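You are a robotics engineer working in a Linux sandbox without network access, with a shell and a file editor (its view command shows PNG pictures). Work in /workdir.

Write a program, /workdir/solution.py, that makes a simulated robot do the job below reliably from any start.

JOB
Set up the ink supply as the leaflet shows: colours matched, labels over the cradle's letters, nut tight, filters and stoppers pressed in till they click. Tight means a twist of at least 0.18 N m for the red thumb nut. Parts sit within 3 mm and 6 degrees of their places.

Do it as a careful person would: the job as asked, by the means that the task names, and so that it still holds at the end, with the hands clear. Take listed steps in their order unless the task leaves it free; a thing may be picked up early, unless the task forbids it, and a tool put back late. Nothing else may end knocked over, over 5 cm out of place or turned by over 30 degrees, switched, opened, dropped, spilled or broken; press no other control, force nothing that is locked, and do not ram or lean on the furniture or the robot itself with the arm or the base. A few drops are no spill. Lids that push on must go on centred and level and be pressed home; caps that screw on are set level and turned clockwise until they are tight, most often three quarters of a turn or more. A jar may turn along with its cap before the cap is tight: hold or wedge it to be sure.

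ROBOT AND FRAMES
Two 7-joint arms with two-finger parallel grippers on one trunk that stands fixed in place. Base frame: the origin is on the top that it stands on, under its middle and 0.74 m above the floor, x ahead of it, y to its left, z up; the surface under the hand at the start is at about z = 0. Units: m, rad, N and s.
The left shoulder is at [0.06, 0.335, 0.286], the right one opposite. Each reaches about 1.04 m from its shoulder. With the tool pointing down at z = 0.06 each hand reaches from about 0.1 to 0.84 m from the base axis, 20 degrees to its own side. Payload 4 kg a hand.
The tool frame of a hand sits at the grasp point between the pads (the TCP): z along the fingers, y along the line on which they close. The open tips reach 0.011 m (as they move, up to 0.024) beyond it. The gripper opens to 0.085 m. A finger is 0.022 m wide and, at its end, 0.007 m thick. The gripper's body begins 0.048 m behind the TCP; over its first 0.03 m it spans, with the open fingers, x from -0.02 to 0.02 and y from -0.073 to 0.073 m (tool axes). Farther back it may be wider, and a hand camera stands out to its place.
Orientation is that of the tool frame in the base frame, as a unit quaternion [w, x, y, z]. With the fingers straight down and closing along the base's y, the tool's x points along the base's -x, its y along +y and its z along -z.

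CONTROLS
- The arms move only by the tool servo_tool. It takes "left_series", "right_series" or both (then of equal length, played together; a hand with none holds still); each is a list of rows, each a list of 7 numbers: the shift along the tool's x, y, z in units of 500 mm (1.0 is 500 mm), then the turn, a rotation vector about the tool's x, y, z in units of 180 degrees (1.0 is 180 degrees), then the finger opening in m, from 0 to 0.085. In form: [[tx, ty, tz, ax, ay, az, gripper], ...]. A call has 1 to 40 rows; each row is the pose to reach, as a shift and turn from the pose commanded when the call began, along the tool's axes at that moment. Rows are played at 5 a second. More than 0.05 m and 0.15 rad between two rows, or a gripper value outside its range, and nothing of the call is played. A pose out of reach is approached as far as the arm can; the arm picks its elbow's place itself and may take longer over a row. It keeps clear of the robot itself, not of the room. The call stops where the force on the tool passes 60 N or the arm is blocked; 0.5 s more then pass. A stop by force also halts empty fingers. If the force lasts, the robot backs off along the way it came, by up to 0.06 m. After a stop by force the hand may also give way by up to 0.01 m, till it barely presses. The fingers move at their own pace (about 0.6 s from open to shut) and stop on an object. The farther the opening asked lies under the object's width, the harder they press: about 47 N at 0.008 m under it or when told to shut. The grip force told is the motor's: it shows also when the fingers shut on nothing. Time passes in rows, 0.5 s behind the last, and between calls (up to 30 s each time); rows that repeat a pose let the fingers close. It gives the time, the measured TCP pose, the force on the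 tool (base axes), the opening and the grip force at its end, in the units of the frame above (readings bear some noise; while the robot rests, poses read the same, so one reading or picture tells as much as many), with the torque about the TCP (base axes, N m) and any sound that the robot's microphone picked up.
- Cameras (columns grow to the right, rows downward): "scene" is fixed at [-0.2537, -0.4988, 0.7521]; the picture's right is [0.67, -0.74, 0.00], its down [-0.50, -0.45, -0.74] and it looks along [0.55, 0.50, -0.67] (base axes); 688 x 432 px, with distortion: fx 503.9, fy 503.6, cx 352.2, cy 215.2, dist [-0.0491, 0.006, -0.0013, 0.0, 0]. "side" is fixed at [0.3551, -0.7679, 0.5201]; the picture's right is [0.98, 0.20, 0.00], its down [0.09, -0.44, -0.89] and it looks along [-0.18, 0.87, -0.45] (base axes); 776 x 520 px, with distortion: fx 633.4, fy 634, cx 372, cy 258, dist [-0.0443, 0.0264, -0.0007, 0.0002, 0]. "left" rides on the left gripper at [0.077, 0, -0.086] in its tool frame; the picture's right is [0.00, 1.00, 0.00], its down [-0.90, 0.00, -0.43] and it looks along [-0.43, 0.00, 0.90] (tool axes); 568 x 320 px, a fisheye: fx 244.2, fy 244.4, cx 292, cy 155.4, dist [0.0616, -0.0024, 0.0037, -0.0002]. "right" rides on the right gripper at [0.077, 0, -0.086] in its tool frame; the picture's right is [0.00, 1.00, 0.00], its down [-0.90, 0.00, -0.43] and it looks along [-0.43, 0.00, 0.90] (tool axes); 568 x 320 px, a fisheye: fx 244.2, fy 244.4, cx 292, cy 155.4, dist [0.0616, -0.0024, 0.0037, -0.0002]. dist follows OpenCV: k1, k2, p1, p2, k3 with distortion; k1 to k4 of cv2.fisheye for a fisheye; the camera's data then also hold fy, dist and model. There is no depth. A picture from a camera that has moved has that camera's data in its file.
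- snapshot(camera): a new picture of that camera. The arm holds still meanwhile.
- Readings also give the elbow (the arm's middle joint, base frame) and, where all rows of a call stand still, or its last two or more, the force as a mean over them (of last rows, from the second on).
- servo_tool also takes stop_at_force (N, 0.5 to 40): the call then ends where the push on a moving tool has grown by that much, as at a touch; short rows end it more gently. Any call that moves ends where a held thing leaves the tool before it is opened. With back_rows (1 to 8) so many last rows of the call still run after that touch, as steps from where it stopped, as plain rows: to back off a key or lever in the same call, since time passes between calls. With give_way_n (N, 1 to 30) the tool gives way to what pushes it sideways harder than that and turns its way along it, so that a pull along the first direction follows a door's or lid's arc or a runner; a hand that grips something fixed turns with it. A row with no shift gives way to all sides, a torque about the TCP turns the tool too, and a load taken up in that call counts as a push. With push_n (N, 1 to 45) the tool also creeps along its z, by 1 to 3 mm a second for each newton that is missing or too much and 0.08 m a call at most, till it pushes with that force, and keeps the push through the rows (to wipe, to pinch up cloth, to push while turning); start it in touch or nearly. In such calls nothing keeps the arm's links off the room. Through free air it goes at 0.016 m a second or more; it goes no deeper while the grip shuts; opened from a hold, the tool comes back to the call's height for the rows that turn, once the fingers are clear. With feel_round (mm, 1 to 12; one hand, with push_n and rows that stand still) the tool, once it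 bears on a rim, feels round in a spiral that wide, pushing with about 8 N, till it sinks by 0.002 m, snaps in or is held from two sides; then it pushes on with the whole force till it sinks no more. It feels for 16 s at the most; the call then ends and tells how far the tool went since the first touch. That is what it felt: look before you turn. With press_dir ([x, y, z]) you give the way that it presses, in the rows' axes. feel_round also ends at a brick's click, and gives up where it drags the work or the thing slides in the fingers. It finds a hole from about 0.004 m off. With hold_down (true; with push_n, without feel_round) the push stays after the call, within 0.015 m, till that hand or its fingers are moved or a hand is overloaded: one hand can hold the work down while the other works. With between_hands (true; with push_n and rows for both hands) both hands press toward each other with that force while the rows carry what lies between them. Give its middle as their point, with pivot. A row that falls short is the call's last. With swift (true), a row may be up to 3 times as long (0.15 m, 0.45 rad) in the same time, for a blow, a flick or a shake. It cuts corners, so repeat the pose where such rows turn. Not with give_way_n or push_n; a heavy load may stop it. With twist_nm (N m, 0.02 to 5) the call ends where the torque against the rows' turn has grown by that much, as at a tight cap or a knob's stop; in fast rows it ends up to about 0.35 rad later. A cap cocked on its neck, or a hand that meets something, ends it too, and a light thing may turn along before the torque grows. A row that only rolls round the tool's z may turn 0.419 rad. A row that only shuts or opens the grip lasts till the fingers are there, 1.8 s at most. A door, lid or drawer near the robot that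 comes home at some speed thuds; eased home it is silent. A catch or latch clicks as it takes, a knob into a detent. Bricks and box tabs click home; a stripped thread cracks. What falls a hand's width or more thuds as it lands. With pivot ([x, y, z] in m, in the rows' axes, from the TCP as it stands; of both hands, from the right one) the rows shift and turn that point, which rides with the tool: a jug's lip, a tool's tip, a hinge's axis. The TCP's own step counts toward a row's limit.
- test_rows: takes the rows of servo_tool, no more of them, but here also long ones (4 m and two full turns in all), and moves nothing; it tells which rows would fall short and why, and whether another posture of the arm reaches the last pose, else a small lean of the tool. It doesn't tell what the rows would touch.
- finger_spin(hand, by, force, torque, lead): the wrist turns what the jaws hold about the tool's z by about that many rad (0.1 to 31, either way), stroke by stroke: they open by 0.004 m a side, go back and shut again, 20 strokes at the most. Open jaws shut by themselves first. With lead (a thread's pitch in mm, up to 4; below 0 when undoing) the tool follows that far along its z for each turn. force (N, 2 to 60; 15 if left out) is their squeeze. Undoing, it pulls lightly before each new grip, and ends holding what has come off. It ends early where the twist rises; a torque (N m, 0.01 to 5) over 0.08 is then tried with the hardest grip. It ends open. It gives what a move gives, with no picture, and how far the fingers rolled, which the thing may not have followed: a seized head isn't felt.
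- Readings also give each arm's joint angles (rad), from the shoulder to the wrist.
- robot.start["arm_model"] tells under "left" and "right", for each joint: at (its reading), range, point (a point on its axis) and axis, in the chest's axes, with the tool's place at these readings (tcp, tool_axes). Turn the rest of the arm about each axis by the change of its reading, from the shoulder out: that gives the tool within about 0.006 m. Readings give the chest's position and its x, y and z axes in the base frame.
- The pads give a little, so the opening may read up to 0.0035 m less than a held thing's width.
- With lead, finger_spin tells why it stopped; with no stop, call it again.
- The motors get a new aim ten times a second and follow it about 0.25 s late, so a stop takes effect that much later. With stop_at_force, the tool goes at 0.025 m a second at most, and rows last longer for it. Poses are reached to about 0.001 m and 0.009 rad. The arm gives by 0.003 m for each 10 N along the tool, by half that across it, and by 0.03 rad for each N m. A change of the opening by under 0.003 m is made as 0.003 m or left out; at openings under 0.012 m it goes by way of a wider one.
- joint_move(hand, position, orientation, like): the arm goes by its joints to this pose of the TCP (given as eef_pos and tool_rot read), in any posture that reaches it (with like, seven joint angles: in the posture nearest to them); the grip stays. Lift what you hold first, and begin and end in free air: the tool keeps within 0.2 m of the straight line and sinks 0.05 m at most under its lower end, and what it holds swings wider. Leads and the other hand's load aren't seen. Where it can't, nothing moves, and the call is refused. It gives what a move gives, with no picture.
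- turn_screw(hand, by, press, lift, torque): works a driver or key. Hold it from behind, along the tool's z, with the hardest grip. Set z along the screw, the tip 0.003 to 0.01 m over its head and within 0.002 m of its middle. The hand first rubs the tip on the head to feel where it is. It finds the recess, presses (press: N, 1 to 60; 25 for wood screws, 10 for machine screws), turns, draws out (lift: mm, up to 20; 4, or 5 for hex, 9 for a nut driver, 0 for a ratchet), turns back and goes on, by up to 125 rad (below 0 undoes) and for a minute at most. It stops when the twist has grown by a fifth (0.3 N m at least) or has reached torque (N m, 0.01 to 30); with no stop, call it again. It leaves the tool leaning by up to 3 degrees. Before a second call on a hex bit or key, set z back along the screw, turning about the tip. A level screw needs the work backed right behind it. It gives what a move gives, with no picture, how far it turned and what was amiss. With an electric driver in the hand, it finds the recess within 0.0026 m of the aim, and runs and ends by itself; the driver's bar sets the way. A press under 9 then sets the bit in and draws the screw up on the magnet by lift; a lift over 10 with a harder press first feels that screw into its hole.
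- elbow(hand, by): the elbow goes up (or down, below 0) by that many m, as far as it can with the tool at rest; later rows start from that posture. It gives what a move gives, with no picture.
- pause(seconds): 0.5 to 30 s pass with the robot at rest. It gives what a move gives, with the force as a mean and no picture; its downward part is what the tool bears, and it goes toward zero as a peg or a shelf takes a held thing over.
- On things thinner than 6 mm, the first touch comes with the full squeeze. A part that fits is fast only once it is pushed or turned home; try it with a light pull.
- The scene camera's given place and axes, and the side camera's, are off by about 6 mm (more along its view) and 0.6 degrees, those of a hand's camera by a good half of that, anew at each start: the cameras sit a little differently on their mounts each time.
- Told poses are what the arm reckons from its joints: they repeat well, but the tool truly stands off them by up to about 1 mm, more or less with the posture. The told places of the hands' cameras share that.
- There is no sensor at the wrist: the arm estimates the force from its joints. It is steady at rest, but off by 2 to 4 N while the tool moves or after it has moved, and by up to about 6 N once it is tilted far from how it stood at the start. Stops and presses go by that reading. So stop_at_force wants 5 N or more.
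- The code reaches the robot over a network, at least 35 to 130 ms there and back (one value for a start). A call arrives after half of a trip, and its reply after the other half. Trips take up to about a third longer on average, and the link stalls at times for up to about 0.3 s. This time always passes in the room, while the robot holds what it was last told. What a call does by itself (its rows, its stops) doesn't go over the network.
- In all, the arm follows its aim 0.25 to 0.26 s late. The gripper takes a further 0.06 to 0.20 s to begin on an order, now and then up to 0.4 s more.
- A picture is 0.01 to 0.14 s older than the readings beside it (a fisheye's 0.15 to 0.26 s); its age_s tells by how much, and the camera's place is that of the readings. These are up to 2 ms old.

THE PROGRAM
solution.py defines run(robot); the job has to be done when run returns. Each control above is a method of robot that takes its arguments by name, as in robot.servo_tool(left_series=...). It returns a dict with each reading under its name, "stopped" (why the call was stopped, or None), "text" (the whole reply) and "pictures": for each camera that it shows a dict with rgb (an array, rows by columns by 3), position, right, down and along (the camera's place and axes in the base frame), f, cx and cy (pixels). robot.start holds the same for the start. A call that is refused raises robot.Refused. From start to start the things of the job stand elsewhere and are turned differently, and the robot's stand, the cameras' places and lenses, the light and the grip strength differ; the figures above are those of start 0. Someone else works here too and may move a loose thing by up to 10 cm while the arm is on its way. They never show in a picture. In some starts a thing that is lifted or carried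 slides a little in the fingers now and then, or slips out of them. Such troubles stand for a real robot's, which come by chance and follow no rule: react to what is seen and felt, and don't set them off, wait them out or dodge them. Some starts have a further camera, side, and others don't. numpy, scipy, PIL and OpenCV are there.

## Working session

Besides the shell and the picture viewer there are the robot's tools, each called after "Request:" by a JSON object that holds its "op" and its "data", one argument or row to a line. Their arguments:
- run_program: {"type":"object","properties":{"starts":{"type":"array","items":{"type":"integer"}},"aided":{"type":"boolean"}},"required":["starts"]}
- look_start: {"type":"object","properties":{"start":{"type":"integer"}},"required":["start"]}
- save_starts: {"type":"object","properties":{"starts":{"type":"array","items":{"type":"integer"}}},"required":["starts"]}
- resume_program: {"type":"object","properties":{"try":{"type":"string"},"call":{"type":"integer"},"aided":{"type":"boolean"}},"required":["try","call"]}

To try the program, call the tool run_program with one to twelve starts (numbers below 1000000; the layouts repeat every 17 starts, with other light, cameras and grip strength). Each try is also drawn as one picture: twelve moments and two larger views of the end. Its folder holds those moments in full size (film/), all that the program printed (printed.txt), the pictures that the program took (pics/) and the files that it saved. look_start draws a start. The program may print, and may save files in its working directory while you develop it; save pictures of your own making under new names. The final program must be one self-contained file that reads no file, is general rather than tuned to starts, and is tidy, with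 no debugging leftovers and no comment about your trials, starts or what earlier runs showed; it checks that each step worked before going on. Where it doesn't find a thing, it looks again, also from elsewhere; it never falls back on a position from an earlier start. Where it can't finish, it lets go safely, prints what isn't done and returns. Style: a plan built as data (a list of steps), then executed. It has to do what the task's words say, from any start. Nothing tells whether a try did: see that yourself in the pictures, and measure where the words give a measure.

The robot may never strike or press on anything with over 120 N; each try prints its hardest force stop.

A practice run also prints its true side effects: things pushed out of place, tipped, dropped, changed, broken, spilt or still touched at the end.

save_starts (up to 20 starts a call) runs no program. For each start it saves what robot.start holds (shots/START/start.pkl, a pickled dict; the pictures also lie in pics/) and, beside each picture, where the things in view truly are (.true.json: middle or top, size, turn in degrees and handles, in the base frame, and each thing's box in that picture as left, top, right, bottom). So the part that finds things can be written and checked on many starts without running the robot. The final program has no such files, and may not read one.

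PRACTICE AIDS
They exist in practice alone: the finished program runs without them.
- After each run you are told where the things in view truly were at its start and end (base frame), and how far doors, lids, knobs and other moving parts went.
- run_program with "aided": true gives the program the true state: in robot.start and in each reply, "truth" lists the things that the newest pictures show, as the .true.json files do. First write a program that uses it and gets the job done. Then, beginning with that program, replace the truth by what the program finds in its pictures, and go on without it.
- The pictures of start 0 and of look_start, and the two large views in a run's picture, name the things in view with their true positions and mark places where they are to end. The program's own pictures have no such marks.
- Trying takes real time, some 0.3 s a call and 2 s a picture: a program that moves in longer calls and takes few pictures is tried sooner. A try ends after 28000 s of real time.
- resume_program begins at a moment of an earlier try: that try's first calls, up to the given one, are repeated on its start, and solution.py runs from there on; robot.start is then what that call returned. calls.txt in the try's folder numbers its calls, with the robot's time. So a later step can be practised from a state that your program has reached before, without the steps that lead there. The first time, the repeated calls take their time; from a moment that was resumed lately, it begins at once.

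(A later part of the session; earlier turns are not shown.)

```bash
cd /workdir && cat src/a_head.py src/b_*.py src/c_*.py
```

```text
"""Set up the ink supply: tanks, clamp bar, thumb nut, air filters, stoppers."""
import itertools
from collections import Counter
from collections.abc import Callable
from contextlib import contextmanager, suppress
from dataclasses import dataclass, replace
from functools import cached_property, lru_cache

import cv2
import numpy as np
from scipy.linalg import block_diag
from scipy.spatial import ConvexHull
from scipy.spatial.transform import Rotation

MM = 0.001
DEG = np.pi / 180
X, Y, Z = np.eye(3)
HANDS = ("left", "right")


class Trouble(Exception):
    """A move or a look did not go as meant; the step may be tried again."""


# ---------------------------------------------------------------- geometry

def unit(v):
    v = np.asarray(v, float)
    return v / np.maximum(np.linalg.norm(v, axis=-1, keepdims=True), 1e-12)


def turn(rotvec):
    return Rotation.from_rotvec(rotvec).as_matrix()


def rotvec(R):
    return Rotation.from_matrix(R).as_rotvec()


def angle(a, b):
    return float(np.arccos(np.clip(unit(a) @ unit(b), -1, 1)))


def swing(a, b):
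    """The shortest turn that takes direction a to direction b."""
    axis = np.cross(a, b)
    if np.linalg.norm(axis) < 1e-9:
        axis = np.cross(a, X if abs(a[0]) < 0.9 else Y)
    return turn(unit(axis) * angle(a, b))


class Pose:
    """A rigid frame: axes R, origin p.  `a @ b` chains frames, `a(points)` maps points."""

    def __init__(self, R=None, p=(0, 0, 0)):
        self.R = np.eye(3) if R is None else np.array(R, float)
        self.p = np.array(p, float)

    def __matmul__(self, other):
        return Pose(self.R @ other.R, self(other.p))

    def __call__(self, points):
        return np.asarray(points) @ self.R.T + self.p

    def inv(self):
        return Pose(self.R.T, -self.R.T @ self.p)

    def shifted(self, by):
        return Pose(self.R, self.p + by)

    def turned(self, by):
        """Turned about its own origin by a rotation vector of the parent frame."""
        return Pose(turn(by) @ self.R, self.p)

    def gap(self, other):
        return np.linalg.norm(other.p - self.p), np.linalg.norm(rotvec(self.R.T @ other.R))

    @property
    def yaw(self):
        return np.arctan2(self.R[1, 0], self.R[0, 0])


def upright(p, yaw=0.0):
    return Pose(turn(Z * yaw), p)


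def spins(count):
    return [upright((0, 0, 0), 2 * np.pi * k / count) for k in range(count)]


class Solids:
    """Boxes and cylinders (round about their own z), for sight lines and clearances."""

    def __init__(self, R=(), c=(), half=(), round_=()):
        self.R = np.reshape(R, (-1, 3, 3))
        self.c = np.reshape(c, (-1, 3))
        self.half = np.reshape(half, (-1, 3))
        self.round = np.array(round_, bool)

    def __add__(self, other):
        return Solids(np.r_[self.R, other.R], np.r_[self.c, other.c],
                      np.r_[self.half, other.half], np.r_[self.round, other.round])

    def placed(self, pose):
        return Solids(pose.R @ self.R, pose(self.c), self.half, self.round)

    def grown(self, by):
        return Solids(self.R, self.c, self.half + by, self.round)

    def __getitem__(self, keep):
        return Solids(self.R[keep], self.c[keep], self.half[keep], self.round[keep])

    def near(self, point, radius):
        beyond = np.maximum(np.abs(self._local(point)[..., 0]) - self.half.T, 0)
        return self[np.linalg.norm(beyond, axis=0) < radius]

    def _local(self, points):
        """The points in each solid's own frame, indexed by axis, solid and point."""
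        axes = self.R.transpose(2, 0, 1)
        return axes @ np.reshape(points, (-1, 3)).T - (axes * self.c).sum(2, keepdims=True)

    def distance(self, points):
        """Signed distance of each point from the nearest solid."""
        q = np.abs(self._local(points))
        q[0, self.round] = np.sqrt(q[0, self.round] ** 2 + q[1, self.round] ** 2)
        q[1, self.round] = 0
        q -= self.half.T[..., None]
        inside = np.minimum(q.max(0), 0)
        return (np.sqrt((np.maximum(q, 0, out=q) ** 2).sum(0)) + inside).min(0, initial=1)

    def hide(self, eye, points):
        """Which points lie behind a solid, seen from the eye."""
        o, half = self._local(eye), self.half.T[..., None]
        d = self._local(points) - o + 1e-12
        a, b = (-half - o) / d, (half - o) / d
        enter, leave = np.minimum(a, b).max(0), np.maximum(a, b).min(0)
        dd, od = (d[:2] ** 2).sum(0), (o[:2] * d[:2]).sum(0)
        disc = od ** 2 - dd * ((o[:2] ** 2).sum(0) - half[0] ** 2)
        root, ring = np.sqrt(np.maximum(disc, 0)), self.round[:, None]
        enter = np.where(ring, np.maximum(enter, (-od - root) / dd), enter)
        leave = np.where(ring, np.minimum(leave, (-od + root) / dd), leave)
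        return ((enter < leave) & (enter < 1) & (leave > 0)).any(0)

    def skins(self, step, faces=True):
        """For each solid, points spread over its faces, or else only along its edges."""
        out = []
        for R, c, half, ring in zip(self.R, self.c, self.half, self.round):
            counts = np.maximum(np.ceil(2 * half / step).astype(int) + 1, [5 * ring, 5 * ring, 0])
            g = np.stack(np.meshgrid(*[np.linspace(-1, 1, n) for n in counts]), -1).reshape(-1, 3)
            g = g[(np.abs(g) > 0.999).sum(1) >= (1 if faces else 2)]
            if ring:
                g[:, :2] = unit(g[:, :2]) * np.abs(g[:, :2]).max(1, keepdims=True)
            out.append((g * half) @ R.T + c)
        return out

    def skin(self, step, faces=True):
        return np.concatenate(self.skins(step, faces))


def box(xs, ys, zs):
    """A box between the given limits, in millimetres."""
    lim = np.array([xs, ys, zs], float) * MM
    return Solids(np.eye(3), lim.mean(1), np.ptp(lim, axis=1) / 2, [False])


def cylinder(x, y, radius, zs):
    solid = box((x - radius, x + radius), (y - radius, y + radius), zs)
    return Solids(solid.R, solid.c, solid.half, [True])


def beam(a, b, width, depth, round_=False):
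    """A bar from a to b, `width` across along x as far as it can be; in millimetres."""
    a, b = np.array(a, float), np.array(b, float)
    half = np.array([width, depth, np.linalg.norm(b - a)]) / 2
    return Solids(swing(Z, b - a), (a + b) / 2 * MM, half * MM, [round_])


class Shape:
    """A part's solids and the edges that a camera sees on it (built in millimetres)."""

    def __init__(self, step):
        self.step = step
        self.solids = Solids()
        self.points, self.tangents, self.bulges = np.zeros((3, 0, 3))
        self.flanks, self.rounding = [], 0.0

    @cached_property
    def core(self):
        """The solids, shrunk so that all edges lie outside them."""
        return self.solids.grown(-(0.05 + 0.3 * self.rounding) * MM)

    def _add(self, points, tangents, bulge=0.0):
        """A rounded edge is given by the middle of its rounding, and the `bulge` from there to its crest."""
        self.points = np.r_[self.points, points * MM]
        self.tangents = np.r_[self.tangents, np.broadcast_to(unit(tangents), points.shape)]
        self.bulges = np.r_[self.bulges, np.broadcast_to(bulge * MM, points.shape)]

    def line(self, a, b, bulge=0.0):
        a, b = np.array(a, float), np.array(b, float)
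        n = int(np.clip(np.linalg.norm(b - a) / self.step, 1, 40))
        self._add(a + (np.arange(n)[:, None] + 0.75) / (n + 0.5) * (b - a), b - a, bulge)

    def loop(self, corners):
        for a, b in zip(corners, corners[1:] + corners[:1]):
            self.line(a, b)

    def rectangle(self, xs, ys, z):
        self.loop([(xs[i], ys[j], z) for i, j in ((0, 0), (1, 0), (1, 1), (0, 1))])

    def ring(self, x, y, radius, z):
        n = max(16, int(2 * np.pi * radius / self.step))
        t = np.arange(n) * 2 * np.pi / n
        self._add(np.c_[x + radius * np.cos(t), y + radius * np.sin(t), 0 * t + z],
                  np.c_[-np.sin(t), np.cos(t), 0 * t])

    def block(self, xs, ys, zs, foot=True, rounding=0.0):
        self.solids, self.rounding = self.solids + box(xs, ys, zs), max(self.rounding, rounding)
        middle, half = np.mean([xs, ys, zs], 1), np.ptp([xs, ys, zs], axis=1) / 2 - rounding
        for way in np.array(list(itertools.product((-1, 0, 1), repeat=3))):
            if np.abs(way).sum() == 2 and (foot or way[2] >= 0):
                self.line(middle + half * (way - (way == 0)), middle + half * (way + (way == 0)), rounding * unit(way))

    def lathe(self, profile, x=0.0, y=0.0, rims=None):
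        """A turned piece from (radius, z) pairs; `rims` picks those that show as rings."""
        for (r0, z0), (r1, z1) in zip(profile, profile[1:]):
            self.solids += cylinder(x, y, min(r0, r1), (z0, z1))
            n = max(1, int((z1 - z0) / self.step))
            for t in (np.arange(n) + 0.75) / (n + 0.5):
                self.flanks.append([x, y, z0 + t * (z1 - z0), r0 + t * (r1 - r0), (r1 - r0) / (z1 - z0)])
        for k in range(len(profile)) if rims is None else rims:
            self.ring(x, y, *profile[k])

    def edges(self, eye):
        """Points and tangents of all edges, with the outlines of turned pieces from this eye."""
        across = unit(np.cross(eye - self.points, self.tangents))
        radius, share = np.linalg.norm(self.bulges, axis=1, keepdims=True), (across * self.bulges).sum(1, keepdims=True)
        outline = np.abs(share) > 0.7 * radius
        points, tangents = [self.points + np.where(outline, np.sign(share) * radius * across, self.bulges)], [self.tangents]
        if self.flanks:
            f = np.array(self.flanks)
            centre, radius, slope = f[:, :3] * MM, f[:, 3] * MM, f[:, 4]
            d = eye - centre
            cosine = (radius + slope * d[:, 2]) / np.maximum(np.hypot(d[:, 0], d[:, 1]), 1e-9)
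            ok = np.abs(cosine) < 0.9
            for side in (-1, 1):
                t = np.arctan2(d[ok, 1], d[ok, 0]) + side * np.arccos(cosine[ok])
                out = np.c_[np.cos(t), np.sin(t), 0 * t]
                points.append(centre[ok] + radius[ok, None] * out)
                tangents.append(unit(Z + slope[ok, None] * out))
        return np.concatenate(points), np.concatenate(tangents)


# ---------------------------------------------------------------- the kit and the hand (mm)

SLOT_X = {"cyan": -72.3, "magenta": -34.15, "yellow": 34.15, "black": 72.3}
SLOT_FLOOR, CRADLE_TOP, POST_TOP = 12, 44.5, 117
TANK_HEIGHT, PORT_HEIGHT, PORT_Y = 84, 12, 15.7
RACK_TOP, HOLE_Y = 19, (-276, -234, -192, -150)
BOARD_TOP = 9 * MM


def board_shape():
    """The kit board with its rack and the rests for the bar; x runs away from the robot."""
    s = Shape(8)
    s.block((-140, 140), (-310, 310), (0, 9), foot=False)
    s.block((-108, -12), (-296, -130), (9, RACK_TOP), foot=False)
    for y in HOLE_Y:
        s.ring(-30, y, 2.9, RACK_TOP)
        s.ring(-90, y, 4.3, RACK_TOP)
    for y in (-246, -174):
        s.solids += box((94, 126), (y - 4, y + 4), (9, 18))
    return s


def cradle_shape():
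    """Origin under the middle; the letters face -y."""
    s = Shape(3)
    s.block((-105, 105), (-45, 45), (0, 10), foot=False)
    s.block((-98.5, 98.5), (-31.15, 31.15), (10, CRADLE_TOP), foot=False)
    for x in SLOT_X.values():
        s.rectangle((x - 15.7, x + 15.7), (-24.7, 24.7), CRADLE_TOP)
    s.lathe([(6, CRADLE_TOP), (6, 93)], rims=[1])
    s.lathe([(2.9, 93), (2.9, POST_TOP)], rims=[])
    return s


def tank_shape():
    """Origin in the middle of the body; the label and the wide port are at -y."""
    s, top = Shape(2.5), TANK_HEIGHT / 2
    s.block((-15, 15), (-24, 24), (-top, top), rounding=1.1)
    for y, outer, bore in ((-PORT_Y, 6.7, 4.75), (PORT_Y, 5.3, 3.3)):
        s.lathe([(outer, top), (outer, top + PORT_HEIGHT)], y=y, rims=[1])
        s.ring(0, y, bore, top + PORT_HEIGHT)
    s.loop([(x, -24, z) for x, z in ((-12.3, -4.5), (12.3, -4.5), (12.3, 37.5), (-12.3, 37.5))])
    return s


def bar_shape():
    s = Shape(4)
    s.block((-90, 90), (-7, 7), (-5, 5))
    for z in (-5, 5):
        s.ring(0, 0, 3.5, z)
    return s


def nut_shape():
    s = Shape(2)
    s.lathe([(13.6, -8), (13.6, 7.5)], rims=[0])
    s.solids += cylinder(0, 0, 13, (-8, 8))
    for z, radius in itertools.product((-8, 8), (3, 12.9)):
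        s.ring(0, 0, radius, z)
    return s


def filter_shape():
    """Origin in the body; the longer, chamfered spigot at -z goes into the tank."""
    s = Shape(1)
    s.lathe([(8, -5), (8, 5)])
    s.lathe([(2.75, 5), (2.75, 11.15)], rims=[1])
    s.lathe([(1.5, -12), (2.75, -10.7), (2.75, -5)], rims=[0])
    return s


def stopper_shape():
    """Origin in the head; the plug is at -z."""
    s = Shape(1)
    s.lathe([(7.1, -6), (7.1, 5.3), (6.4, 6)], rims=[0, 2])
    s.lathe([(2.8, -13), (4, -11.2), (4, -6)], rims=[0])
    return s


def tip_reach(opening):
    """How far the finger tips stand out beyond the TCP (m)."""
    return np.sqrt(0.0564 ** 2 - (opening / 2 - 0.006) ** 2) - 0.032


def finger_solids(opening):
    """The pads with their backing, and the links that carry them, in the tool frame."""
    y, tip = opening / MM / 2, tip_reach(opening) / MM
    knuckle = (0, 66, -66 - 0.62 * y)
    pad = box((-11, 11), (y, y + 7), (tip - 38, tip)) + box((-8, 8), (y + 7, y + 13), (tip - 44, tip - 7))
    links = (box((-14, 14), (y + 2, y + 31), (tip - 58, tip - 42))
             + beam((0, y + 25, tip - 50), knuckle, 28, 14) + beam((0, 30, -88), knuckle, 18, 14)
             + beam((0, y + 7, tip - 44), (0, 13, -82), 39, 12))
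    mirror = upright((0, 0, 0), np.pi)
    return pad + pad.placed(mirror), links + links.placed(mirror)


PALM = box((-16, 16), (-38, 38), (-106, -49))
WRIST = (cylinder(0, 0, 39, (-200, -104)) + cylinder(0, 0, 47, (-350, -200))
         + box((-57, -30), (-14, 14), (-123, -84)) + box((30, 82), (-48, 48), (-168, -138))
         + beam((80, 0, -88), (93, 0, -116), 28, 28) + beam((35, 0, -125), (78, 0, -107), 10, 10))
CAMERA_MOUNT = Pose(Rotation.from_matrix([[0, -0.9031, -0.4294], [1, 0, 0], [0, -0.4294, 0.9031]]).as_matrix(),
                    (0.0768, 0, -0.0858))


# ---------------------------------------------------------------- seeing

class Lens:
    """What is learnt about one hand camera: how it sits on its mount, and its colour cast."""

    def __init__(self):
        self.error = np.zeros(6)
        self.gains = None

    @property
    def correction(self):
        return Pose(turn(self.error[3:]), self.error[:3])


class View:
    """One picture of a hand camera."""

    def __init__(self, picture, lens, opening):
        self.lens, self.opening = lens, opening
        self.rgb = np.asarray(picture["rgb"], np.uint8)
        axes = np.array([picture["right"], picture["down"], picture["along"]]).T
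        self.told = Pose(Rotation.from_matrix(axes).as_matrix(), picture["position"])
        self.tool = self.told @ CAMERA_MOUNT.inv()
        self.focal = np.array([picture["f"], picture["fy"]])
        self.centre = np.array([picture["cx"], picture["cy"]])
        self.bend = np.r_[np.asarray(picture["dist"])[3::-1], 1]
< truncated lines 383-432 >
... solids = self.fingers if screens is None else self.fingers + screens
        return framed & ~solids.hide(self.camera.p, points)

    def shadow(self, solids):
        """The pixels that the solids cover."""
        mask = np.zeros(self.inside.shape, np.uint8)
        for points in solids.skins(0.04, faces=False):
            if (self.camera.inv()(points)[:, 2] > 0).any():
                cv2.fillConvexPoly(mask, cv2.convexHull(np.round(self.project(points)).astype(np.int32)), 1)
        return mask > 0

    @cached_property
    def clear(self):
        return self.inside & ~self.shadow(self.fingers)

    @cached_property
    def balanced(self):
        """Colours with the cast taken out, judged by the grey things that fill most of a wide view."""
        if self.lens.gains is None:
            pixels = self.smooth[self.clear]
            pixels = pixels[pixels.mean(1) > np.median(pixels.mean(1))]
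            cast = np.median(pixels / pixels.mean(1, keepdims=True), axis=0)
            self.lens.gains = (1 / cast).astype(np.float32)
        return self.smooth * self.lens.gains

    @lru_cache(64)
    def likeness(self, colour, size=0.0):
        """For each pixel, from 0 to 1, how much it looks like a thing of this colour and at most this size."""
        hue, vivid, bright = cv2.split(cv2.cvtColor(self.balanced, cv2.COLOR_RGB2HSV))
        if colour in HUES:
            middle, spread, low, high = HUES[colour]
            like = (np.abs((hue - middle + 180) % 360 - 180) < spread) & (vivid > low) & (vivid <= high) & (bright > 28)
            return like.astype(np.float32)
        kernel = np.ones((int(size * self.focal[0] / max(self.told.p[2] - 0.02, 0.08)) | 1,) * 2, np.uint8)
        lighter = cv2.morphologyEx(np.log(self.balanced[..., 2] + 8), cv2.MORPH_TOPHAT, kernel)
        white = np.clip((lighter - 0.15) / 0.3, 0, 1) * np.clip((0.32 - vivid) / 0.12, 0, 1)
        if colour == "white":
            return white
        darker = cv2.morphologyEx(np.log(bright + 8), cv2.MORPH_BLACKHAT, kernel)
        black = np.clip((darker - 0.2 - 0.7 * vivid) / 0.3, 0, 1) * np.clip((0.47 - vivid) / 0.12, 0, 1)
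        return np.maximum(black, 0.3 * white)       # black shines

    def plan_view(self, image, z, xs, ys, veil=False):
        """The image laid flat on the level z, rows along x and columns along y; and where that is valid."""
        grid = np.stack(np.meshgrid(xs, ys, [z], indexing="ij"), -1)[:, :, 0]
        uv = self.project(grid)
        return self.sample(image, uv), self.sample(self.clear & ~np.asarray(veil), uv) > 0.99


# hue and its spread in degrees, least and most saturation
HUES = {"cyan": (197, 16, 0.42, 1), "magenta": (332, 20, 0.33, 1), "yellow": (52, 10, 0.55, 1),
        "red": (2, 12, 0.48, 1), "brown": (27, 16, 0.2, 0.62)}


def find_edges(view, shape, pose, screens, reach):
    """For each visible edge point of the shape, the nearest colour step across it in the picture."""
    eye = pose.inv()(view.camera.p)
    points, tangents = shape.edges(eye)
    own = shape.core.hide(eye, points + unit(eye - points) * 0.3 * MM)
    keep = ~own & view.sees(pose(points), screens)
    points, tangents = pose(points[keep]), tangents[keep] @ pose.R.T
    if not len(points):
        return points, np.zeros((0, 2)), np.zeros(0), np.zeros(0)
    uv = view.project(points)
    along = unit(view.project(points + 1e-4 * tangents) - uv)
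    normals = along[:, ::-1] * [-1, 1]
    steps = np.arange(-reach - 1, reach + 1.01, 0.5)
    line = uv[:, None] + steps[:, None] * normals[:, None]
    profile = sum(view.sample(view.smooth, line + k * along[:, None]) for k in (-0.9, 0, 0.9)) / 3
    rise, steps = np.linalg.norm(profile[:, 2:] - profile[:, :-2], axis=2), steps[1:-1]
    left, here, right = rise[:, :-2], rise[:, 1:-1], rise[:, 2:]
    merit = np.sqrt(here) * np.exp(-(steps[1:-1] / reach) ** 2) * ((here >= left) & (here >= right))
    best = np.arange(len(uv)), merit.argmax(1)
    bend = np.minimum(left[best] - 2 * here[best] + right[best], -1e-6)
    offsets = steps[1:-1][best[1]] + np.clip(0.25 * (left[best] - right[best]) / bend, -0.5, 0.5)
    strength = np.clip((here[best] - 1.5 * view.grain - 0.5) / (8 + 2 * view.grain), 0, 1) * (merit[best] > 0)
    return points, normals, offsets, strength


@dataclass
class Fit:
    pose: Pose
    support: float      # share of the visible edges that the pictures bear out
    count: int          # how many edge points were visible


def freedom(shift, tilt, axes=np.eye(3)):
    """How firmly a fit is tied to its first guess: leeway in mm and degrees along the given axes."""
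    leeway = np.r_[np.broadcast_to(shift, 3) * MM, np.broadcast_to(tilt, 3) * DEG]
    frame = np.kron(np.eye(2), axes)
    return frame @ np.diag(leeway ** -2.0) @ frame.T


def robust_step(rows, offsets, strength, scale, stiffness, drift):
    """Least squares with outliers played down, and a spring back to the first guess."""
    step = np.zeros(rows.shape[1])
    for width in (2 * scale, scale, scale, scale):
        weight = strength / (1 + ((offsets - rows @ step) / width) ** 2) ** 2 / 0.6 ** 2
        weighted = rows.T * weight
        step = np.linalg.solve(weighted @ rows + stiffness, weighted @ offsets - stiffness @ drift)
    return step


def refine(shape, guess, views, stiffness, screens=None, reaches=(5, 3.5, 2.5, 2, 2), start=None):
    """Move the shape until its edges lie on the edges in the pictures, which may make it seem a little large or small."""
    pose, stiffness = start or guess, block_diag(stiffness, (0.06 * MM) ** -2)
    for reach in reaches:
        rows, offsets, strengths = [], [], []
        for view in views:
            points, normals, offset, strength = find_edges(view, shape, pose, screens, reach)
            slope = view.slopes(points, normals)
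            rows.append(np.c_[slope, np.cross(points - pose.p, slope), (unit(points - pose.p) * slope).sum(1)])
            offsets.append(offset)
            strengths.append(strength)
        rows, offsets, strengths = map(np.concatenate, (rows, offsets, strengths))
        drift = np.r_[pose.p - guess.p, rotvec(pose.R @ guess.R.T), 0]
        step = robust_step(rows, offsets, strengths, 0.35 * reach, stiffness, drift)
        pose = pose.shifted(step[:3]).turned(step[3:6])
    borne_out = np.sqrt(strengths) * np.exp(-((offsets - rows @ step) / 0.8) ** 2)
    return Fit(pose, float(borne_out.sum() / (len(offsets) + 5)), len(offsets))


def calibrate(lens, views, things):
    """Find how the camera sits on its mount from views of things that stand still on the table.

    `things` lists (shape, pose, screens); the improved poses are returned.  The unknowns are the
    mount's error, each thing's shift and turn, and the arm's own small error in each view."""
    stiffness = block_diag(freedom(3, 0.4), *[freedom((30, 30, 0.3), (0.03, 0.03, 5))] * len(things),
                           *[freedom(0.5, 0.07)] * len(views))
    state = np.r_[lens.error, np.zeros(len(stiffness) - 6)].reshape(-1, 6)
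    for reach in (8, 6, 4, 3, 8, 6, 4, 3, 5, 3, 2, 2):
        rows, offsets, strengths = [], [], []
        for (k, (shape, pose, screens)), (v, view) in itertools.product(enumerate(things, 1), enumerate(views, 1)):
            lens.error = state[0] + state[-v]
            pose = pose.shifted(state[k, :3]).turned(state[k, 3:])
            points, normals, offset, strength = find_edges(view, shape, pose, screens, reach)
            slope = view.slopes(points, normals)
            row = np.zeros((len(points), *state.shape))
            row[:, 0] = row[:, -v] = -np.c_[slope @ view.told.R, np.cross(points - view.camera.p, slope) @ view.told.R]
            row[:, k] = np.c_[slope, np.cross(points - pose.p, slope)]
            rows.append(row.reshape(len(points), state.size))
            offsets.append(offset)
            strengths.append(strength)
        step = robust_step(*map(np.concatenate, (rows, offsets, strengths)), 0.35 * reach, stiffness, state.ravel())
        state = state + step.reshape(-1, 6)
    lens.error = state[0]
    return [pose.shifted(s[:3]).turned(s[3:]) for (_, pose, _), s in zip(things, state[1:])]


def in_front(view, screens, point):
    """The pixels that are hidden by what stands nearer to the camera than the point."""
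    eye = view.camera.p
    return view.shadow(screens.near(eye, np.linalg.norm(point - eye)).grown(1.5 * MM)) | ~view.clear


def silhouettes(shape, attitudes, point, slack, floors, evidence):
    """Poses near the point and on one of the floors, best first, whose silhouettes cover the most evidence.

    `evidence` pairs each view with an image that is above zero on the thing and below zero beside it."""
    skins = [skin[ConvexHull(skin).vertices] for skin in shape.solids.skins(1, faces=False)]
    points, cuts = np.concatenate(skins), np.cumsum([len(skin) for skin in skins])[:-1]
    radius = np.linalg.norm(points, axis=1).max()
    step, turned = min(radius / 10, 0.003), points @ attitudes.transpose(0, 2, 1)
    across = np.arange(-slack, slack, step)
    shifts = np.stack(np.meshgrid(across, across, floors), -1).reshape(-1, 3)
    origins = np.c_[np.tile(point[:2], (len(turned), 1)), -turned[..., 2].min(1)]
    scores = np.zeros((len(turned), len(shifts)), np.float32)
    for view, image in evidence:
        size, centre = view.pixel_size(point), view.project(point)
        zoom = min(1.0, 22 * size / radius)
        half, leeway = int(1.3 * radius / size * zoom) + 1, int((1.5 * slack + 0.5 * radius) / size * zoom) + 1
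        window = np.c_[zoom * np.eye(2), half + leeway - zoom * centre]
        patch = cv2.warpAffine(cv2.GaussianBlur(image, (0, 0), 0.4 / zoom), window, (2 * (half + leeway) + 1,) * 2)
        moved = view.project(shifts + point - shifts.mean(0)) - centre
        for score, corners, origin in zip(scores, turned, origins + shifts.mean(0)):
            middle, stencil = view.project(origin), np.zeros((2 * half + 1,) * 2, np.uint8)
            outline = np.round(16 * ((view.project(corners + origin) - middle) * zoom + half)).astype(np.int32)
            for piece in np.split(outline, cuts):
                cv2.fillConvexPoly(stencil, cv2.convexHull(piece), 1, shift=4)
            match = cv2.matchTemplate(patch, stencil.astype(np.float32), cv2.TM_CCORR) * (size / zoom) ** 2
            score += view.sample(match, ((moved + middle - centre) * zoom + leeway).reshape(len(across), -1, 2)).ravel()
    return [Pose(attitudes[k], origins[k] + shifts[scores[k].argmax()]) for k in np.argsort(-scores.max(1))]


def coverage(shape, pose, evidence):
    """How well the silhouette parts the thing's colour from its surroundings: 1 at best, 0 by chance."""
    inner, outer = [], []
    for view, image in evidence:
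        covered, ringed = (view.shadow(shape.solids.grown(by).placed(pose)) for by in (-0.3 * MM, 3.5 * MM))
        inner.append(image[covered & (image != 0)])
        outer.append(image[ringed & ~covered & (image != 0)])
    inner, outer = np.concatenate(inner), np.concatenate(outer)
    return float(inner.mean() - outer.mean()) if len(inner) > 10 and len(outer) > 10 else 0.0


def find_board(views):
    """The kit board: a brown oblong of known size with no brown round it."""
    cell = 0.005
    xs, ys = np.arange(-0.1, 0.9, cell), np.arange(-1.1, 1.1, cell)
    flat = [view.plan_view(view.likeness("brown"), BOARD_TOP, xs, ys) for view in views]
    seen = sum(valid.astype(np.float32) for _, valid in flat)
    brown = (sum(image * valid for image, valid in flat) / np.maximum(seen, 1) - 0.35) * (seen > 0)
    inner, outer = (cv2.boxFilter(brown.astype(np.float32), -1, (int(0.62 / cell) + k, int(0.28 / cell) + k),
                                  normalize=False) for k in (0, 16))
    merit = 3 * inner - 2 * outer
    i, j = np.unravel_index(merit.argmax(), merit.shape)
    fit = max((refine(BOARD, upright((xs[i] + dx, ys[j] + dy, 0)), views, freedom((20, 20, 0.1), (0.02, 0.02, 1)), TRUNK,
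                      (8, 6, 4, 3, 2, 2)) for dx, dy in itertools.product((0, 0.01, -0.01), repeat=2)),
              key=lambda fit: fit.support)
    return fit if inner[i, j] > 0.15 * 0.62 * 0.28 / cell ** 2 and fit.support > 0.2 else None


def cradle_guesses(views, board):
    """Poses at which the empty cradle's top, light with four dark slots, matches the views."""
    cell = 0.002
    xs, ys = board.p[0] + np.arange(-0.32, 0.32, cell), board.p[1] + np.arange(-0.45, 0.45, cell)
    flat = [view.plan_view(np.log(view.balanced.min(2) + 10), BOARD_TOP + CRADLE_TOP * MM, xs, ys) for view in views]
    grid = np.stack(np.meshgrid(*[np.arange(-54, 55) * cell / MM] * 2, indexing="ij"), -1)
    found = []
    for yaw in np.arange(0, 180, 4) * DEG:
        x, y = np.abs(np.moveaxis(grid @ turn(Z * yaw)[:2, :2], -1, 0))
        slots = (y < 24.7) & (np.minimum(np.abs(x - SLOT_X["yellow"]), np.abs(x - SLOT_X["black"])) < 15.7)
        top = (x < 98.5) & (y < 31.15) & ~slots
        rim = (x < 104) & (y < 36) & ~top & ~slots
        pattern = (top / top.sum() - 0.7 * slots / slots.sum() - 0.3 * rim / rim.sum()).astype(np.float32)
        merit = np.max([cv2.filter2D(image, -1, pattern)
                        - 5 * cv2.filter2D((~valid).astype(np.float32), -1, np.abs(pattern))
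                        for image, valid in flat], 0)
        i, j = np.unravel_index(merit.argmax(), merit.shape)
        found.append((merit[i, j], upright((xs[i], ys[j], BOARD_TOP), yaw)))
    return [pose for _, pose in sorted(found, key=lambda item: -item[0])[:5]]


def letter_votes(cradle, views):
    """How much of the cradle's cyan, magenta and yellow squares shows where this pose has them."""
    votes = 0.0
    for view, colour in itertools.product(views, ("cyan", "magenta", "yellow")):
        square = [(SLOT_X[colour] + x, -31.3, z) for x in (-11, -6, 0, 6, 11) for z in (19, 24, 30, 36, 40)]
        points = cradle(np.array(square) * MM)
        facing = -unit(view.camera.p - points[12]) @ cradle.R[:, 1] > 0.15
        votes += facing * (view.sample(view.likeness(colour), view.project(points))[0] * view.sees(points)).mean()
    return votes


def label_votes(tank, views, screens):
    """Above zero where the pictures show the label on the side where this pose has it, or none on the other."""
    votes = 0.0
    for view, side in itertools.product(views, (-1, 1)):
        label, plain = (tank(np.array([(x, 24.1 * side, z) for x in (-9.5, 9.5) for z in zs]) * MM)
                        for zs in ((0, 8, 16, 24, 32), (-7, -8, -11, -14)))
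        facing = side * unit(view.camera.p - label[2]) @ tank.R[:, 1]
        seen = [view.sample(view.balanced, view.project(p))[0].min(1)[view.sees(p, screens)] for p in (label, plain)]
        if facing > 0.1 and min(map(len, seen)) >= 3:
            paler = np.log((np.median(seen[0]) + 8) / (np.median(seen[1]) + 8))
            votes -= side * min(3 * facing, 1) * np.clip((paler - 0.4) / 0.3, -1, 1)
    return votes


BOARD, CRADLE = board_shape(), cradle_shape()
```

```bash
cd /workdir && sed -n 20,80p src/c_vision.py; cat src/d_arm.py src/e_bench.py
```

```text
        self.lens, self.opening = lens, opening
        self.rgb = np.asarray(picture["rgb"], np.uint8)
        axes = np.array([picture["right"], picture["down"], picture["along"]]).T
        self.told = Pose(Rotation.from_matrix(axes).as_matrix(), picture["position"])
        self.tool = self.told @ CAMERA_MOUNT.inv()
        self.focal = np.array([picture["f"], picture["fy"]])
        self.centre = np.array([picture["cx"], picture["cy"]])
        self.bend = np.r_[np.asarray(picture["dist"])[3::-1], 1]
        pads, links = finger_solids(opening)
        self.fingers = (pads.grown(0.8 * MM) + (links + PALM).grown(2.5 * MM)).placed(self.tool)
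        self.smooth = cv2.GaussianBlur(self.rgb.astype(np.float32), (0, 0), 0.7)
        rough = np.linalg.norm(self.smooth[:, 1:] - self.smooth[:, :-1], axis=2)
        self.grain = float(np.median(rough[:, 100:-100]))
        lit = cv2.blur(self.smooth.max(2), (5, 5)) > 12
        rows, columns = np.indices(lit.shape)
        radius = np.hypot(columns - self.centre[0], rows - self.centre[1])
        self.inside = radius < np.percentile(radius[lit], 99.9) - 8

    @property
    def camera(self):
        return self.told @ self.lens.correction

    def project(self, points):
        c = self.camera.inv()(points)
        r = np.hypot(c[..., 0], c[..., 1]) + 1e-12
        theta = np.minimum(np.arctan2(r, c[..., 2]), 1.6)
        scale = theta * np.polyval(self.bend, theta ** 2) / r
        return c[..., :2] * scale[..., None] * self.focal + self.centre

    def slopes(self, points, normals):
        """Pixels that each point moves along its normal for a metre along each base axis."""
        uv = self.project(points)
        return np.stack([((self.project(points + 1e-5 * a) - uv) * normals).sum(-1) / 1e-5 for a in (X, Y, Z)], -1)

    def ray(self, uv):
        xy = (np.asarray(uv) - self.centre) / self.focal
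        theta = bent = np.linalg.norm(xy) + 1e-12
        for _ in range(8):
            theta = bent / np.polyval(self.bend, theta ** 2)
        return self.camera.R @ np.r_[xy / bent * np.sin(theta), np.cos(theta)]

    def on_level(self, uv, z):
        ray, eye = self.ray(uv), self.camera.p
        return eye + ray * (z - eye[2]) / min(ray[2], -1e-3)

    def pixel_size(self, point):
        return np.linalg.norm(point - self.camera.p) / self.focal[0]

    def sample(self, image, uv):
        uv = np.asarray(uv, np.float32).reshape(-1, np.shape(uv)[-2], 2)
        return cv2.remap(image.astype(np.float32, copy=False), uv[..., 0], uv[..., 1], cv2.INTER_LINEAR)

    def sees(self, points, screens=None):
        uv = self.project(points)
        size = np.array(self.inside.shape[::-1])
        pixel = np.clip(uv, 0, size - 1).astype(int)
        framed = ((uv > 4) & (uv < size - 5)).all(-1) & self.inside[pixel[:, 1], pixel[:, 0]]
        solids = self.fingers if screens is None else self.fingers + screens
        return framed & ~solids.hide(self.camera.p, points)

    def shadow(self, solids):

# ---------------------------------------------------------------- the arms

OPEN = 0.085
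DOWN = np.diag([-1.0, 1.0, -1.0])


def zyz(R):
    """Both ways of making up each turn from turns about z, y and z."""
    first, last = np.arctan2(R[:, 1, 2], R[:, 0, 2]), np.arctan2(R[:, 2, 1], -R[:, 2, 0])
    middle = np.arccos(np.clip(R[:, 2, 2], -1, 1))
    return np.c_[first, middle, last], np.c_[first + np.pi, -middle, last + np.pi]


def between(a, b, share):
    return Pose(a.R @ turn(share * rotvec(a.R.T @ b.R)), a.p + share * (b.p - a.p))


class Chain:
    """The joints of one arm."""

    def __init__(self, start, hand):
        model = start["arm_model"][hand]
        chest = Pose(np.array(start["chest axes"]).T, start["chest position"])
        self.at, self.limits = np.array(model["at"]), np.array(model["range"]).T
        self.points, self.axes = chest(model["point"]), unit(np.array(model["axis"]) @ chest.R.T)
        self.tool = chest @ Pose(Rotation.from_matrix(np.array(model["tool_axes"]).T).as_matrix(), model["tcp"])
        points, axes, self.raised = self.place(np.zeros(7))
        self.signs = np.sign([axis @ (Z, Y)[j % 2] for j, axis in enumerate(axes)])
        self.shoulder = np.r_[points[0, :2], points[1, 2]]
        self.lengths = np.diff(np.r_[points[1::2, 2], self.raised.p[2]])

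    def place(self, q):
        """The joints' places and axes and the tool's pose at these joint angles."""
        frame, points, axes = Pose(), [], []
        for point, axis, R in zip(self.points, self.axes, turn(self.axes * (q - self.at)[:, None])):
            points.append(frame(point))
            axes.append(frame.R @ axis)
            frame = frame @ Pose(R, point - R @ point)
        return np.array(points), np.array(axes), frame @ self.tool

    def postures(self, pose):
        """Joint angles, near enough for planning, that reach the pose with the elbow up; and their strain."""
        upper, fore, hand = self.lengths
        span = pose.p - hand * pose.R[:, 2] - self.shoulder
        reach, ahead = np.linalg.norm(span), unit(span)
        if not upper - fore + 0.05 < reach < upper + fore - 0.03:
            return np.zeros((0, 7)), np.zeros(0)
        swivel = np.linspace(-0.9, 0.9, 19)
        lift = np.arccos((upper ** 2 + reach ** 2 - fore ** 2) / (2 * upper * reach))
        bend = np.arccos((reach ** 2 - upper ** 2 - fore ** 2) / (2 * upper * fore))
        side = unit(np.cross(Z, ahead))
        R = turn(swivel[:, None] * ahead) @ np.c_[np.cross(side, ahead), side, ahead] @ turn(-lift * Y)
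        wrists = zyz((R @ turn(bend * Y)).transpose(0, 2, 1) @ pose.R @ self.raised.R.T)
        q = np.concatenate([np.c_[a, 0 * swivel + bend, b] for a in zyz(R) for b in wrists])
        q = (q * self.signs + np.pi) % (2 * np.pi) - np.pi
        slack = np.minimum(q - self.limits[0], self.limits[1] - q)
        slack[:, 5] = np.minimum(slack[:, 5], np.abs(q[:, 5]))
        strain = 1.5 * np.tile(swivel, 4) ** 2 + 12 * (np.maximum(0.5 - slack, 0) ** 2).sum(1) + 0.1 * q[:, 2] ** 2
        strain += 4 * max(1.2 - bend, 0) ** 2
        keep = (slack > (0.15, 0.15, 0.15, 0.045, 0.15, 0.15, 0.15)).all(1)
        return q[keep], strain[keep]

    def follow(self, q, a, b):
        """The joint angles with which a straight move from a to b would end, or None if it cannot be made."""
        distance, turning = a.gap(b)
        for share in np.linspace(0, 1, 2 + int(max(distance / 0.05, turning / 0.15)))[1:]:
            options, strain = self.postures(between(a, b, share))
            jumps = np.linalg.norm(options - q, axis=1)
            if not len(options) or jumps.min() > 0.6:
                return None
            q = options[np.argmin(jumps + 0.1 * strain)]
        return q

    def stages(self, a, b):
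        """The stops that cut a sweep from joint angles a to b into legs on which the tool goes nearly straight."""
        tools = np.array([self.place(q)[2].p for q in np.linspace(a, b, 9)])
        way, offsets = unit(tools[-1] - tools[0]), tools - tools[0]
        straying = np.linalg.norm(offsets - np.outer(offsets @ way, way), axis=1).max()
        if straying < 0.16 and min(tools[0, 2], tools[-1, 2]) - tools[:, 2].min() < 0.035:
            return []
        middle = (a + b) / 2
        return self.stages(a, middle) + [(self.place(middle)[2], middle)] + self.stages(middle, b)

    def limbs(self, q):
        """Solids round the whole arm at these joint angles."""
        points, _, tool = self.place(q)
        corners = np.array([self.shoulder * [1, 1, 0], self.shoulder, points[3], points[5], tool.p]) / MM
        return sum((beam(a, b, 120, 120, True).grown([0, 0, 0.03]) for a, b in zip(corners, corners[1:])), Solids())


class Link:
    """The line to the robot, with its newest readings and the number of clicks heard so far."""

    def __init__(self, robot):
        self.robot, self.readings, self.clicks = robot, robot.start, 0

    def call(self, control, **arguments):
        try:
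            self.readings = getattr(self.robot, control)(**arguments)
        except self.robot.Refused as refusal:
            raise Trouble(f"{control} was refused: {refusal}") from None
        self.clicks += any(word in (self.readings.get("heard") or "") for word in ("snap", "click"))
        return self.readings


class Arm:
    """One arm with its hand and camera."""

    def __init__(self, link, hand):
        self.link, self.hand = link, hand
        self.chain, self.lens = Chain(link.readings, hand), Lens()
        self.opening = OPEN
        self.load = None        # the part in the fingers
        self.hold = None        # its pose in the tool frame
        self.grasp = None       # the grip in which it was taken

    def read(self, name):
        return np.array(self.link.readings[f"{self.hand}_{name}"])

    @property
    def pose(self):
        return Pose(Rotation.from_quat(np.roll(self.read("tool_rot"), -1)).as_matrix(), self.read("eef_pos"))

    @property
    def joints(self):
        return self.read("joint angles")

    @property
    def force(self):
        return self.read("ft_force")

    @property
    def width(self):
        return float(self.read("gripper_width"))

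    @property
    def holds(self):
        """Whether the fingers stand as they would round their load."""
        return self.load is not None and -0.0055 - self.grasp.give < self.width - self.grasp.width < 0.003

    def body(self, opening):
        """The hand at this opening, unless it has a load."""
        return hand_body(self.width if self.load else opening, self.load, self.hold)

    @property
    def load_pose(self):
        return self.pose @ self.hold

    def glide(self, target, opening=None, stride=0.04, rest=0, **options):
        """A straight move; `rest` adds rows that stand still at the end."""
        self.opening = self.opening if opening is None else float(np.clip(opening, 0, OPEN))
        move = self.pose.inv() @ target
        shift, turning = move.p, rotvec(move.R)
        count = int(np.clip(max(np.linalg.norm(shift) / stride, np.linalg.norm(turning) / 0.14), 0, 39 - rest)) + 1
        shares = np.minimum(np.arange(1, count + rest + 1) / count, 1)
        rows = [[*(share * shift / 0.5).tolist(), *(share * turning / np.pi).tolist(), self.opening] for share in shares]
        return self.link.call("servo_tool", **{f"{self.hand}_series": rows}, **options)

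    def shift(self, by, **options):
        return self.glide(self.pose.shifted(by), **options)

    def grip(self, opening, rest=1):
        return self.glide(self.pose, opening, rest=rest)

    def sweep(self, target, posture):
        """A move by the joints, through free air."""
        quaternion = np.roll(Rotation.from_matrix(target.R).as_quat(), 1)
        return self.link.call("joint_move", hand=self.hand, position=target.p.tolist(),
                              orientation=quaternion.tolist(), like=posture.tolist())

    def spin(self, by, torque):
        """Turn a nut of 1 mm pitch, stroke by stroke; the fingers end open."""
        reply = self.link.call("finger_spin", hand=self.hand, by=by, torque=torque, lead=float(np.sign(by)))
        self.opening = min(self.width, OPEN)
        return reply

    def look(self):
        picture = self.link.robot.snapshot(camera=self.hand)["pictures"][self.hand]
        return View(picture, self.lens, min(self.width, OPEN))

# ---------------------------------------------------------------- what stands where

def attitudes(count, *tips):
    """Each of the turns (about x and y, in degrees) by which a part may be tipped, at so many headings."""
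    tipped = Rotation.from_euler("xy", tips, degrees=True).as_matrix()
    return np.array([spin.R @ R for R in tipped for spin in spins(count)])


@dataclass(eq=False)
class Kind:
    """One sort of part.  Lengths are in metres along its own z, from its origin."""
    shape: Shape
    attitudes: np.ndarray   # how it may be found lying
    twin: Pose              # the turn that leaves it looking nearly the same
    size: float             # a width that no straight-sided patch of it exceeds
    slack: float            # how far from its middle it may be spotted
    foot: float             # its lower end
    depth: float            # how far it goes in, from the first touch to its seat
    proud: float            # how far short of its seat it may stop once it has found the way in
    radius: float = 0.0     # of the piece that the fingers take, if it is round
    half: float = 0.0       # half the length of that piece

    @property
    def round(self):
        return self.radius > 0

    def height(self, R):
        """How high its origin is over what it stands or lies flat on; a standing plug has its spigot in a hole."""
        if self.round:
            return self.half if abs(R[2, 2]) > 0.8 else self.radius
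        return -(shape_body(self.shape).points @ R[2]).min()


HALF_TURN, OVERTURN = Pose(turn(np.pi * Z)), Pose(turn(np.pi * X))
PLUG_ATTITUDES = np.r_[attitudes(1, (0, 0), (0, 180)), attitudes(18, (0, 65), (0, 90), (0, 115))]
TANK_ATTITUDES = attitudes(24, (0, 0), (0, 30), (0, 60), (0, 90), (30, 0), (60, 0), (90, 0))
TANK = Kind(tank_shape(), TANK_ATTITUDES, HALF_TURN, 0.1, 0.03,
            -42 * MM, (CRADLE_TOP - SLOT_FLOOR) * MM, 4 * MM)
BAR = Kind(bar_shape(), attitudes(60, (0, 0), (90, 0), (0, 15), (0, 32)), None, 0.03, 0.085, -5 * MM, 20 * MM, 4 * MM)
NUT = Kind(nut_shape(), np.r_[attitudes(1, (0, 0)), attitudes(12, (0, 25), (0, 60), (0, 90))], None, 0.04, 0.012,
           -8 * MM, 10 * MM, 8.2 * MM, 13.7 * MM, 8 * MM)
FILTER = Kind(filter_shape(), PLUG_ATTITUDES, OVERTURN, 0.026, 0.01, -12 * MM, 7 * MM, 4.5 * MM, 8 * MM, 5 * MM)
STOPPER = Kind(stopper_shape(), PLUG_ATTITUDES, None, 0.026, 0.01, -13 * MM, 7 * MM, 4.5 * MM, 7.1 * MM, 6 * MM)
PLUGS = (FILTER, STOPPER)


def lies(pose):
    return abs(pose.R[2, 2]) < 0.8


@dataclass(eq=False)
class Part:
    name: str
    kind: Kind
    colour: str
    seat: Pose              # where it belongs, in the frame of its base
    base: "Part" = None     # the tank that it goes into; None stands for the cradle
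    pose: Pose = None       # where it was last seen; None while it is lost or carried
    offered: bool = False   # whether it has been brought to its seat yet
    fitted: bool = False

    @property
    def middle(self):
        points = shape_body(self.kind.shape).points
        return self.pose((points.max(0) + points.min(0)) / 2)


def kit():
    """The parts in the order of the leaflet."""
    def at(x, y, z):
        return upright(np.array([x, y, z]) * MM)

    top = SLOT_FLOOR + TANK_HEIGHT
    tanks = [Part(f"{colour} tank", TANK, colour, at(SLOT_X[colour], 0, top - 42))
             for colour in ("black", "cyan", "yellow", "magenta")]
    clamp = [Part("clamp bar", BAR, "white", at(0, 0, top + 6)), Part("thumb nut", NUT, "red", at(0, 0, top + 19))]
    filters = [Part(f"filter of the {tank.name}", FILTER, "white", at(0, PORT_Y, 59), tank) for tank in tanks]
    stoppers = [Part(f"{tank.colour} stopper", STOPPER, tank.colour, at(0, -PORT_Y, 60), tank) for tank in tanks]
    return tanks + clamp + filters + stoppers


class Body:
    """Solids together with points on them, so that gaps can be measured from either side."""

    def __init__(self, solids, points):
        self.solids, self.points = solids, points

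    def __add__(self, other):
        return Body(self.solids + other.solids, np.r_[self.points, other.points])

    def placed(self, pose):
        return Body(self.solids.placed(pose), pose(self.points))

    def gap(self, other):
        """The least distance from a smaller body, as far as it is under a few centimetres."""
        low, high = other.points.min(0) - 0.04, other.points.max(0) + 0.04
        points = self.points[((self.points > low) & (self.points < high)).all(1)]
        near = self.solids.near((low + high) / 2, np.linalg.norm(high - low) / 2)
        return min(near.distance(other.points).min(), other.solids.distance(points).min(initial=1))


def body(solids, step=0.008, faces=False):
    return Body(solids, solids.skin(step, faces))


@lru_cache(None)
def shape_body(shape):
    return body(shape.solids, 0.012)


@lru_cache(None)
def finger_body(opening_mm):
    pads, links = finger_solids(opening_mm * MM)
    return body(pads, 0.006) + body((links + PALM).grown(2 * MM), 0.02)


WRIST_BODY = body(WRIST.grown(8 * MM), 0.035, faces=True)
TRUNK = (cylinder(0, 0, 70, (0, 80)) + box((-130, 90), (-40, 40), (70, 125)) + beam((0, 0, 115), (-100, 0, 550), 60, 60, True)
         + cylinder(60, 330, 58, (0, 450)) + cylinder(60, -330, 58, (0, 450)))
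TABLE = box((-1000, 1500), (-1500, 1500), (-500, 0))
# What shares the table with the board, from the board's middle: two trays, the leaflet's stand, the walls.
NEIGHBOURS = (box((-155, 110), (384, 410), (0, 72)) + box((-155, 110), (410, 710), (0, 125))
              + box((-175, 95), (-790, -468), (0, 110))
              + box((145, 400), (-340, 340), (0, 10)) + beam((245, 0, -70), (460, 0, 225), 236, 680)
              + box((390, 600), (-1500, 1500), (0, 1500)) + box((-1000, 600), (-1200, -980), (0, 1500)))


class Bench:
    """The kit on the table, as far as it has been seen."""

    def __init__(self):
        self.board = None
        self.cradle = None
        self.parts = kit()

    def things(self, but=None):
        """The shape and pose of everything of the kit that has been found."""
        found = [(BOARD, self.board), (CRADLE, self.cradle)]
        found += [(part.kind.shape, part.pose) for part in self.parts if part is not but]
        return [(shape, pose) for shape, pose in found if pose is not None]

    def room(self, visit=None):
        """What stands round the board.  Its bounds are generous, so they give way where a part is to be fetched."""
        if self.board is None:
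            return TRUNK
        neighbours = NEIGHBOURS.placed(upright(self.board.p))
        if visit is not None:
            neighbours = neighbours.grown(-np.clip(0.03 - neighbours.distance([visit])[0], 0, 0.04))
        return TRUNK + neighbours[neighbours.half.min(1) > 0]

    def screens(self, but=None, cradle=True):
        """What may hide an edge from a camera."""
        solids = [shape.solids.placed(pose) for shape, pose in self.things(but)[1:] if cradle or shape is not CRADLE]
        return sum(solids, TRUNK)

    def obstacles(self, but=None, visit=None):
        fixed = Body(TABLE + self.room(visit), TRUNK.skin(0.03, faces=False))
        return sum((shape_body(shape).placed(pose) for shape, pose in self.things(but)), fixed)

    def base_of(self, part):
        return self.cradle if part.base is None else part.base.pose

    def place_of(self, part):
        """Where the part belongs now."""
        return self.base_of(part) @ part.seat

    def sits(self, part, proud):
        """Whether the part is seen in its seat, the right way round and at most so far short of home."""
        off = self.place_of(part).inv() @ part.pose
        axes = np.diag(off.R) if part.kind in (TANK, STOPPER) else np.abs(np.diag(off.R))
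        straight = axes[2] > np.cos(0.22) if part.kind.round else axes.min() > np.cos(0.25 if part.kind is BAR else 0.1)
        return straight and np.linalg.norm(off.p[:2]) < 3.5 * MM and -4 * MM < off.p[2] < proud

    def move_cradle(self, pose):
        """Note the cradle's new place on the board; what is fitted to it goes along."""
        pose = upright((*pose.p[:2], BOARD_TOP), pose.yaw)
        for part in self.parts:
            if part.fitted:
                part.pose = pose @ self.cradle.inv() @ part.pose
        self.cradle = pose

    def levels(self, point):
        """The heights of the table, and of the board, rack or rests, at or next to a point."""
        solids = BOARD.solids.placed(self.board).near((*point[:2], BOARD_TOP), 0.04)
        well_on_board = (np.abs(self.board.inv()(point)) < BOARD.solids.half[0] - 0.025)[:2].all()
        return np.r_[[] if well_on_board else 0, solids.c[:, 2] + solids.half[:, 2]]
```

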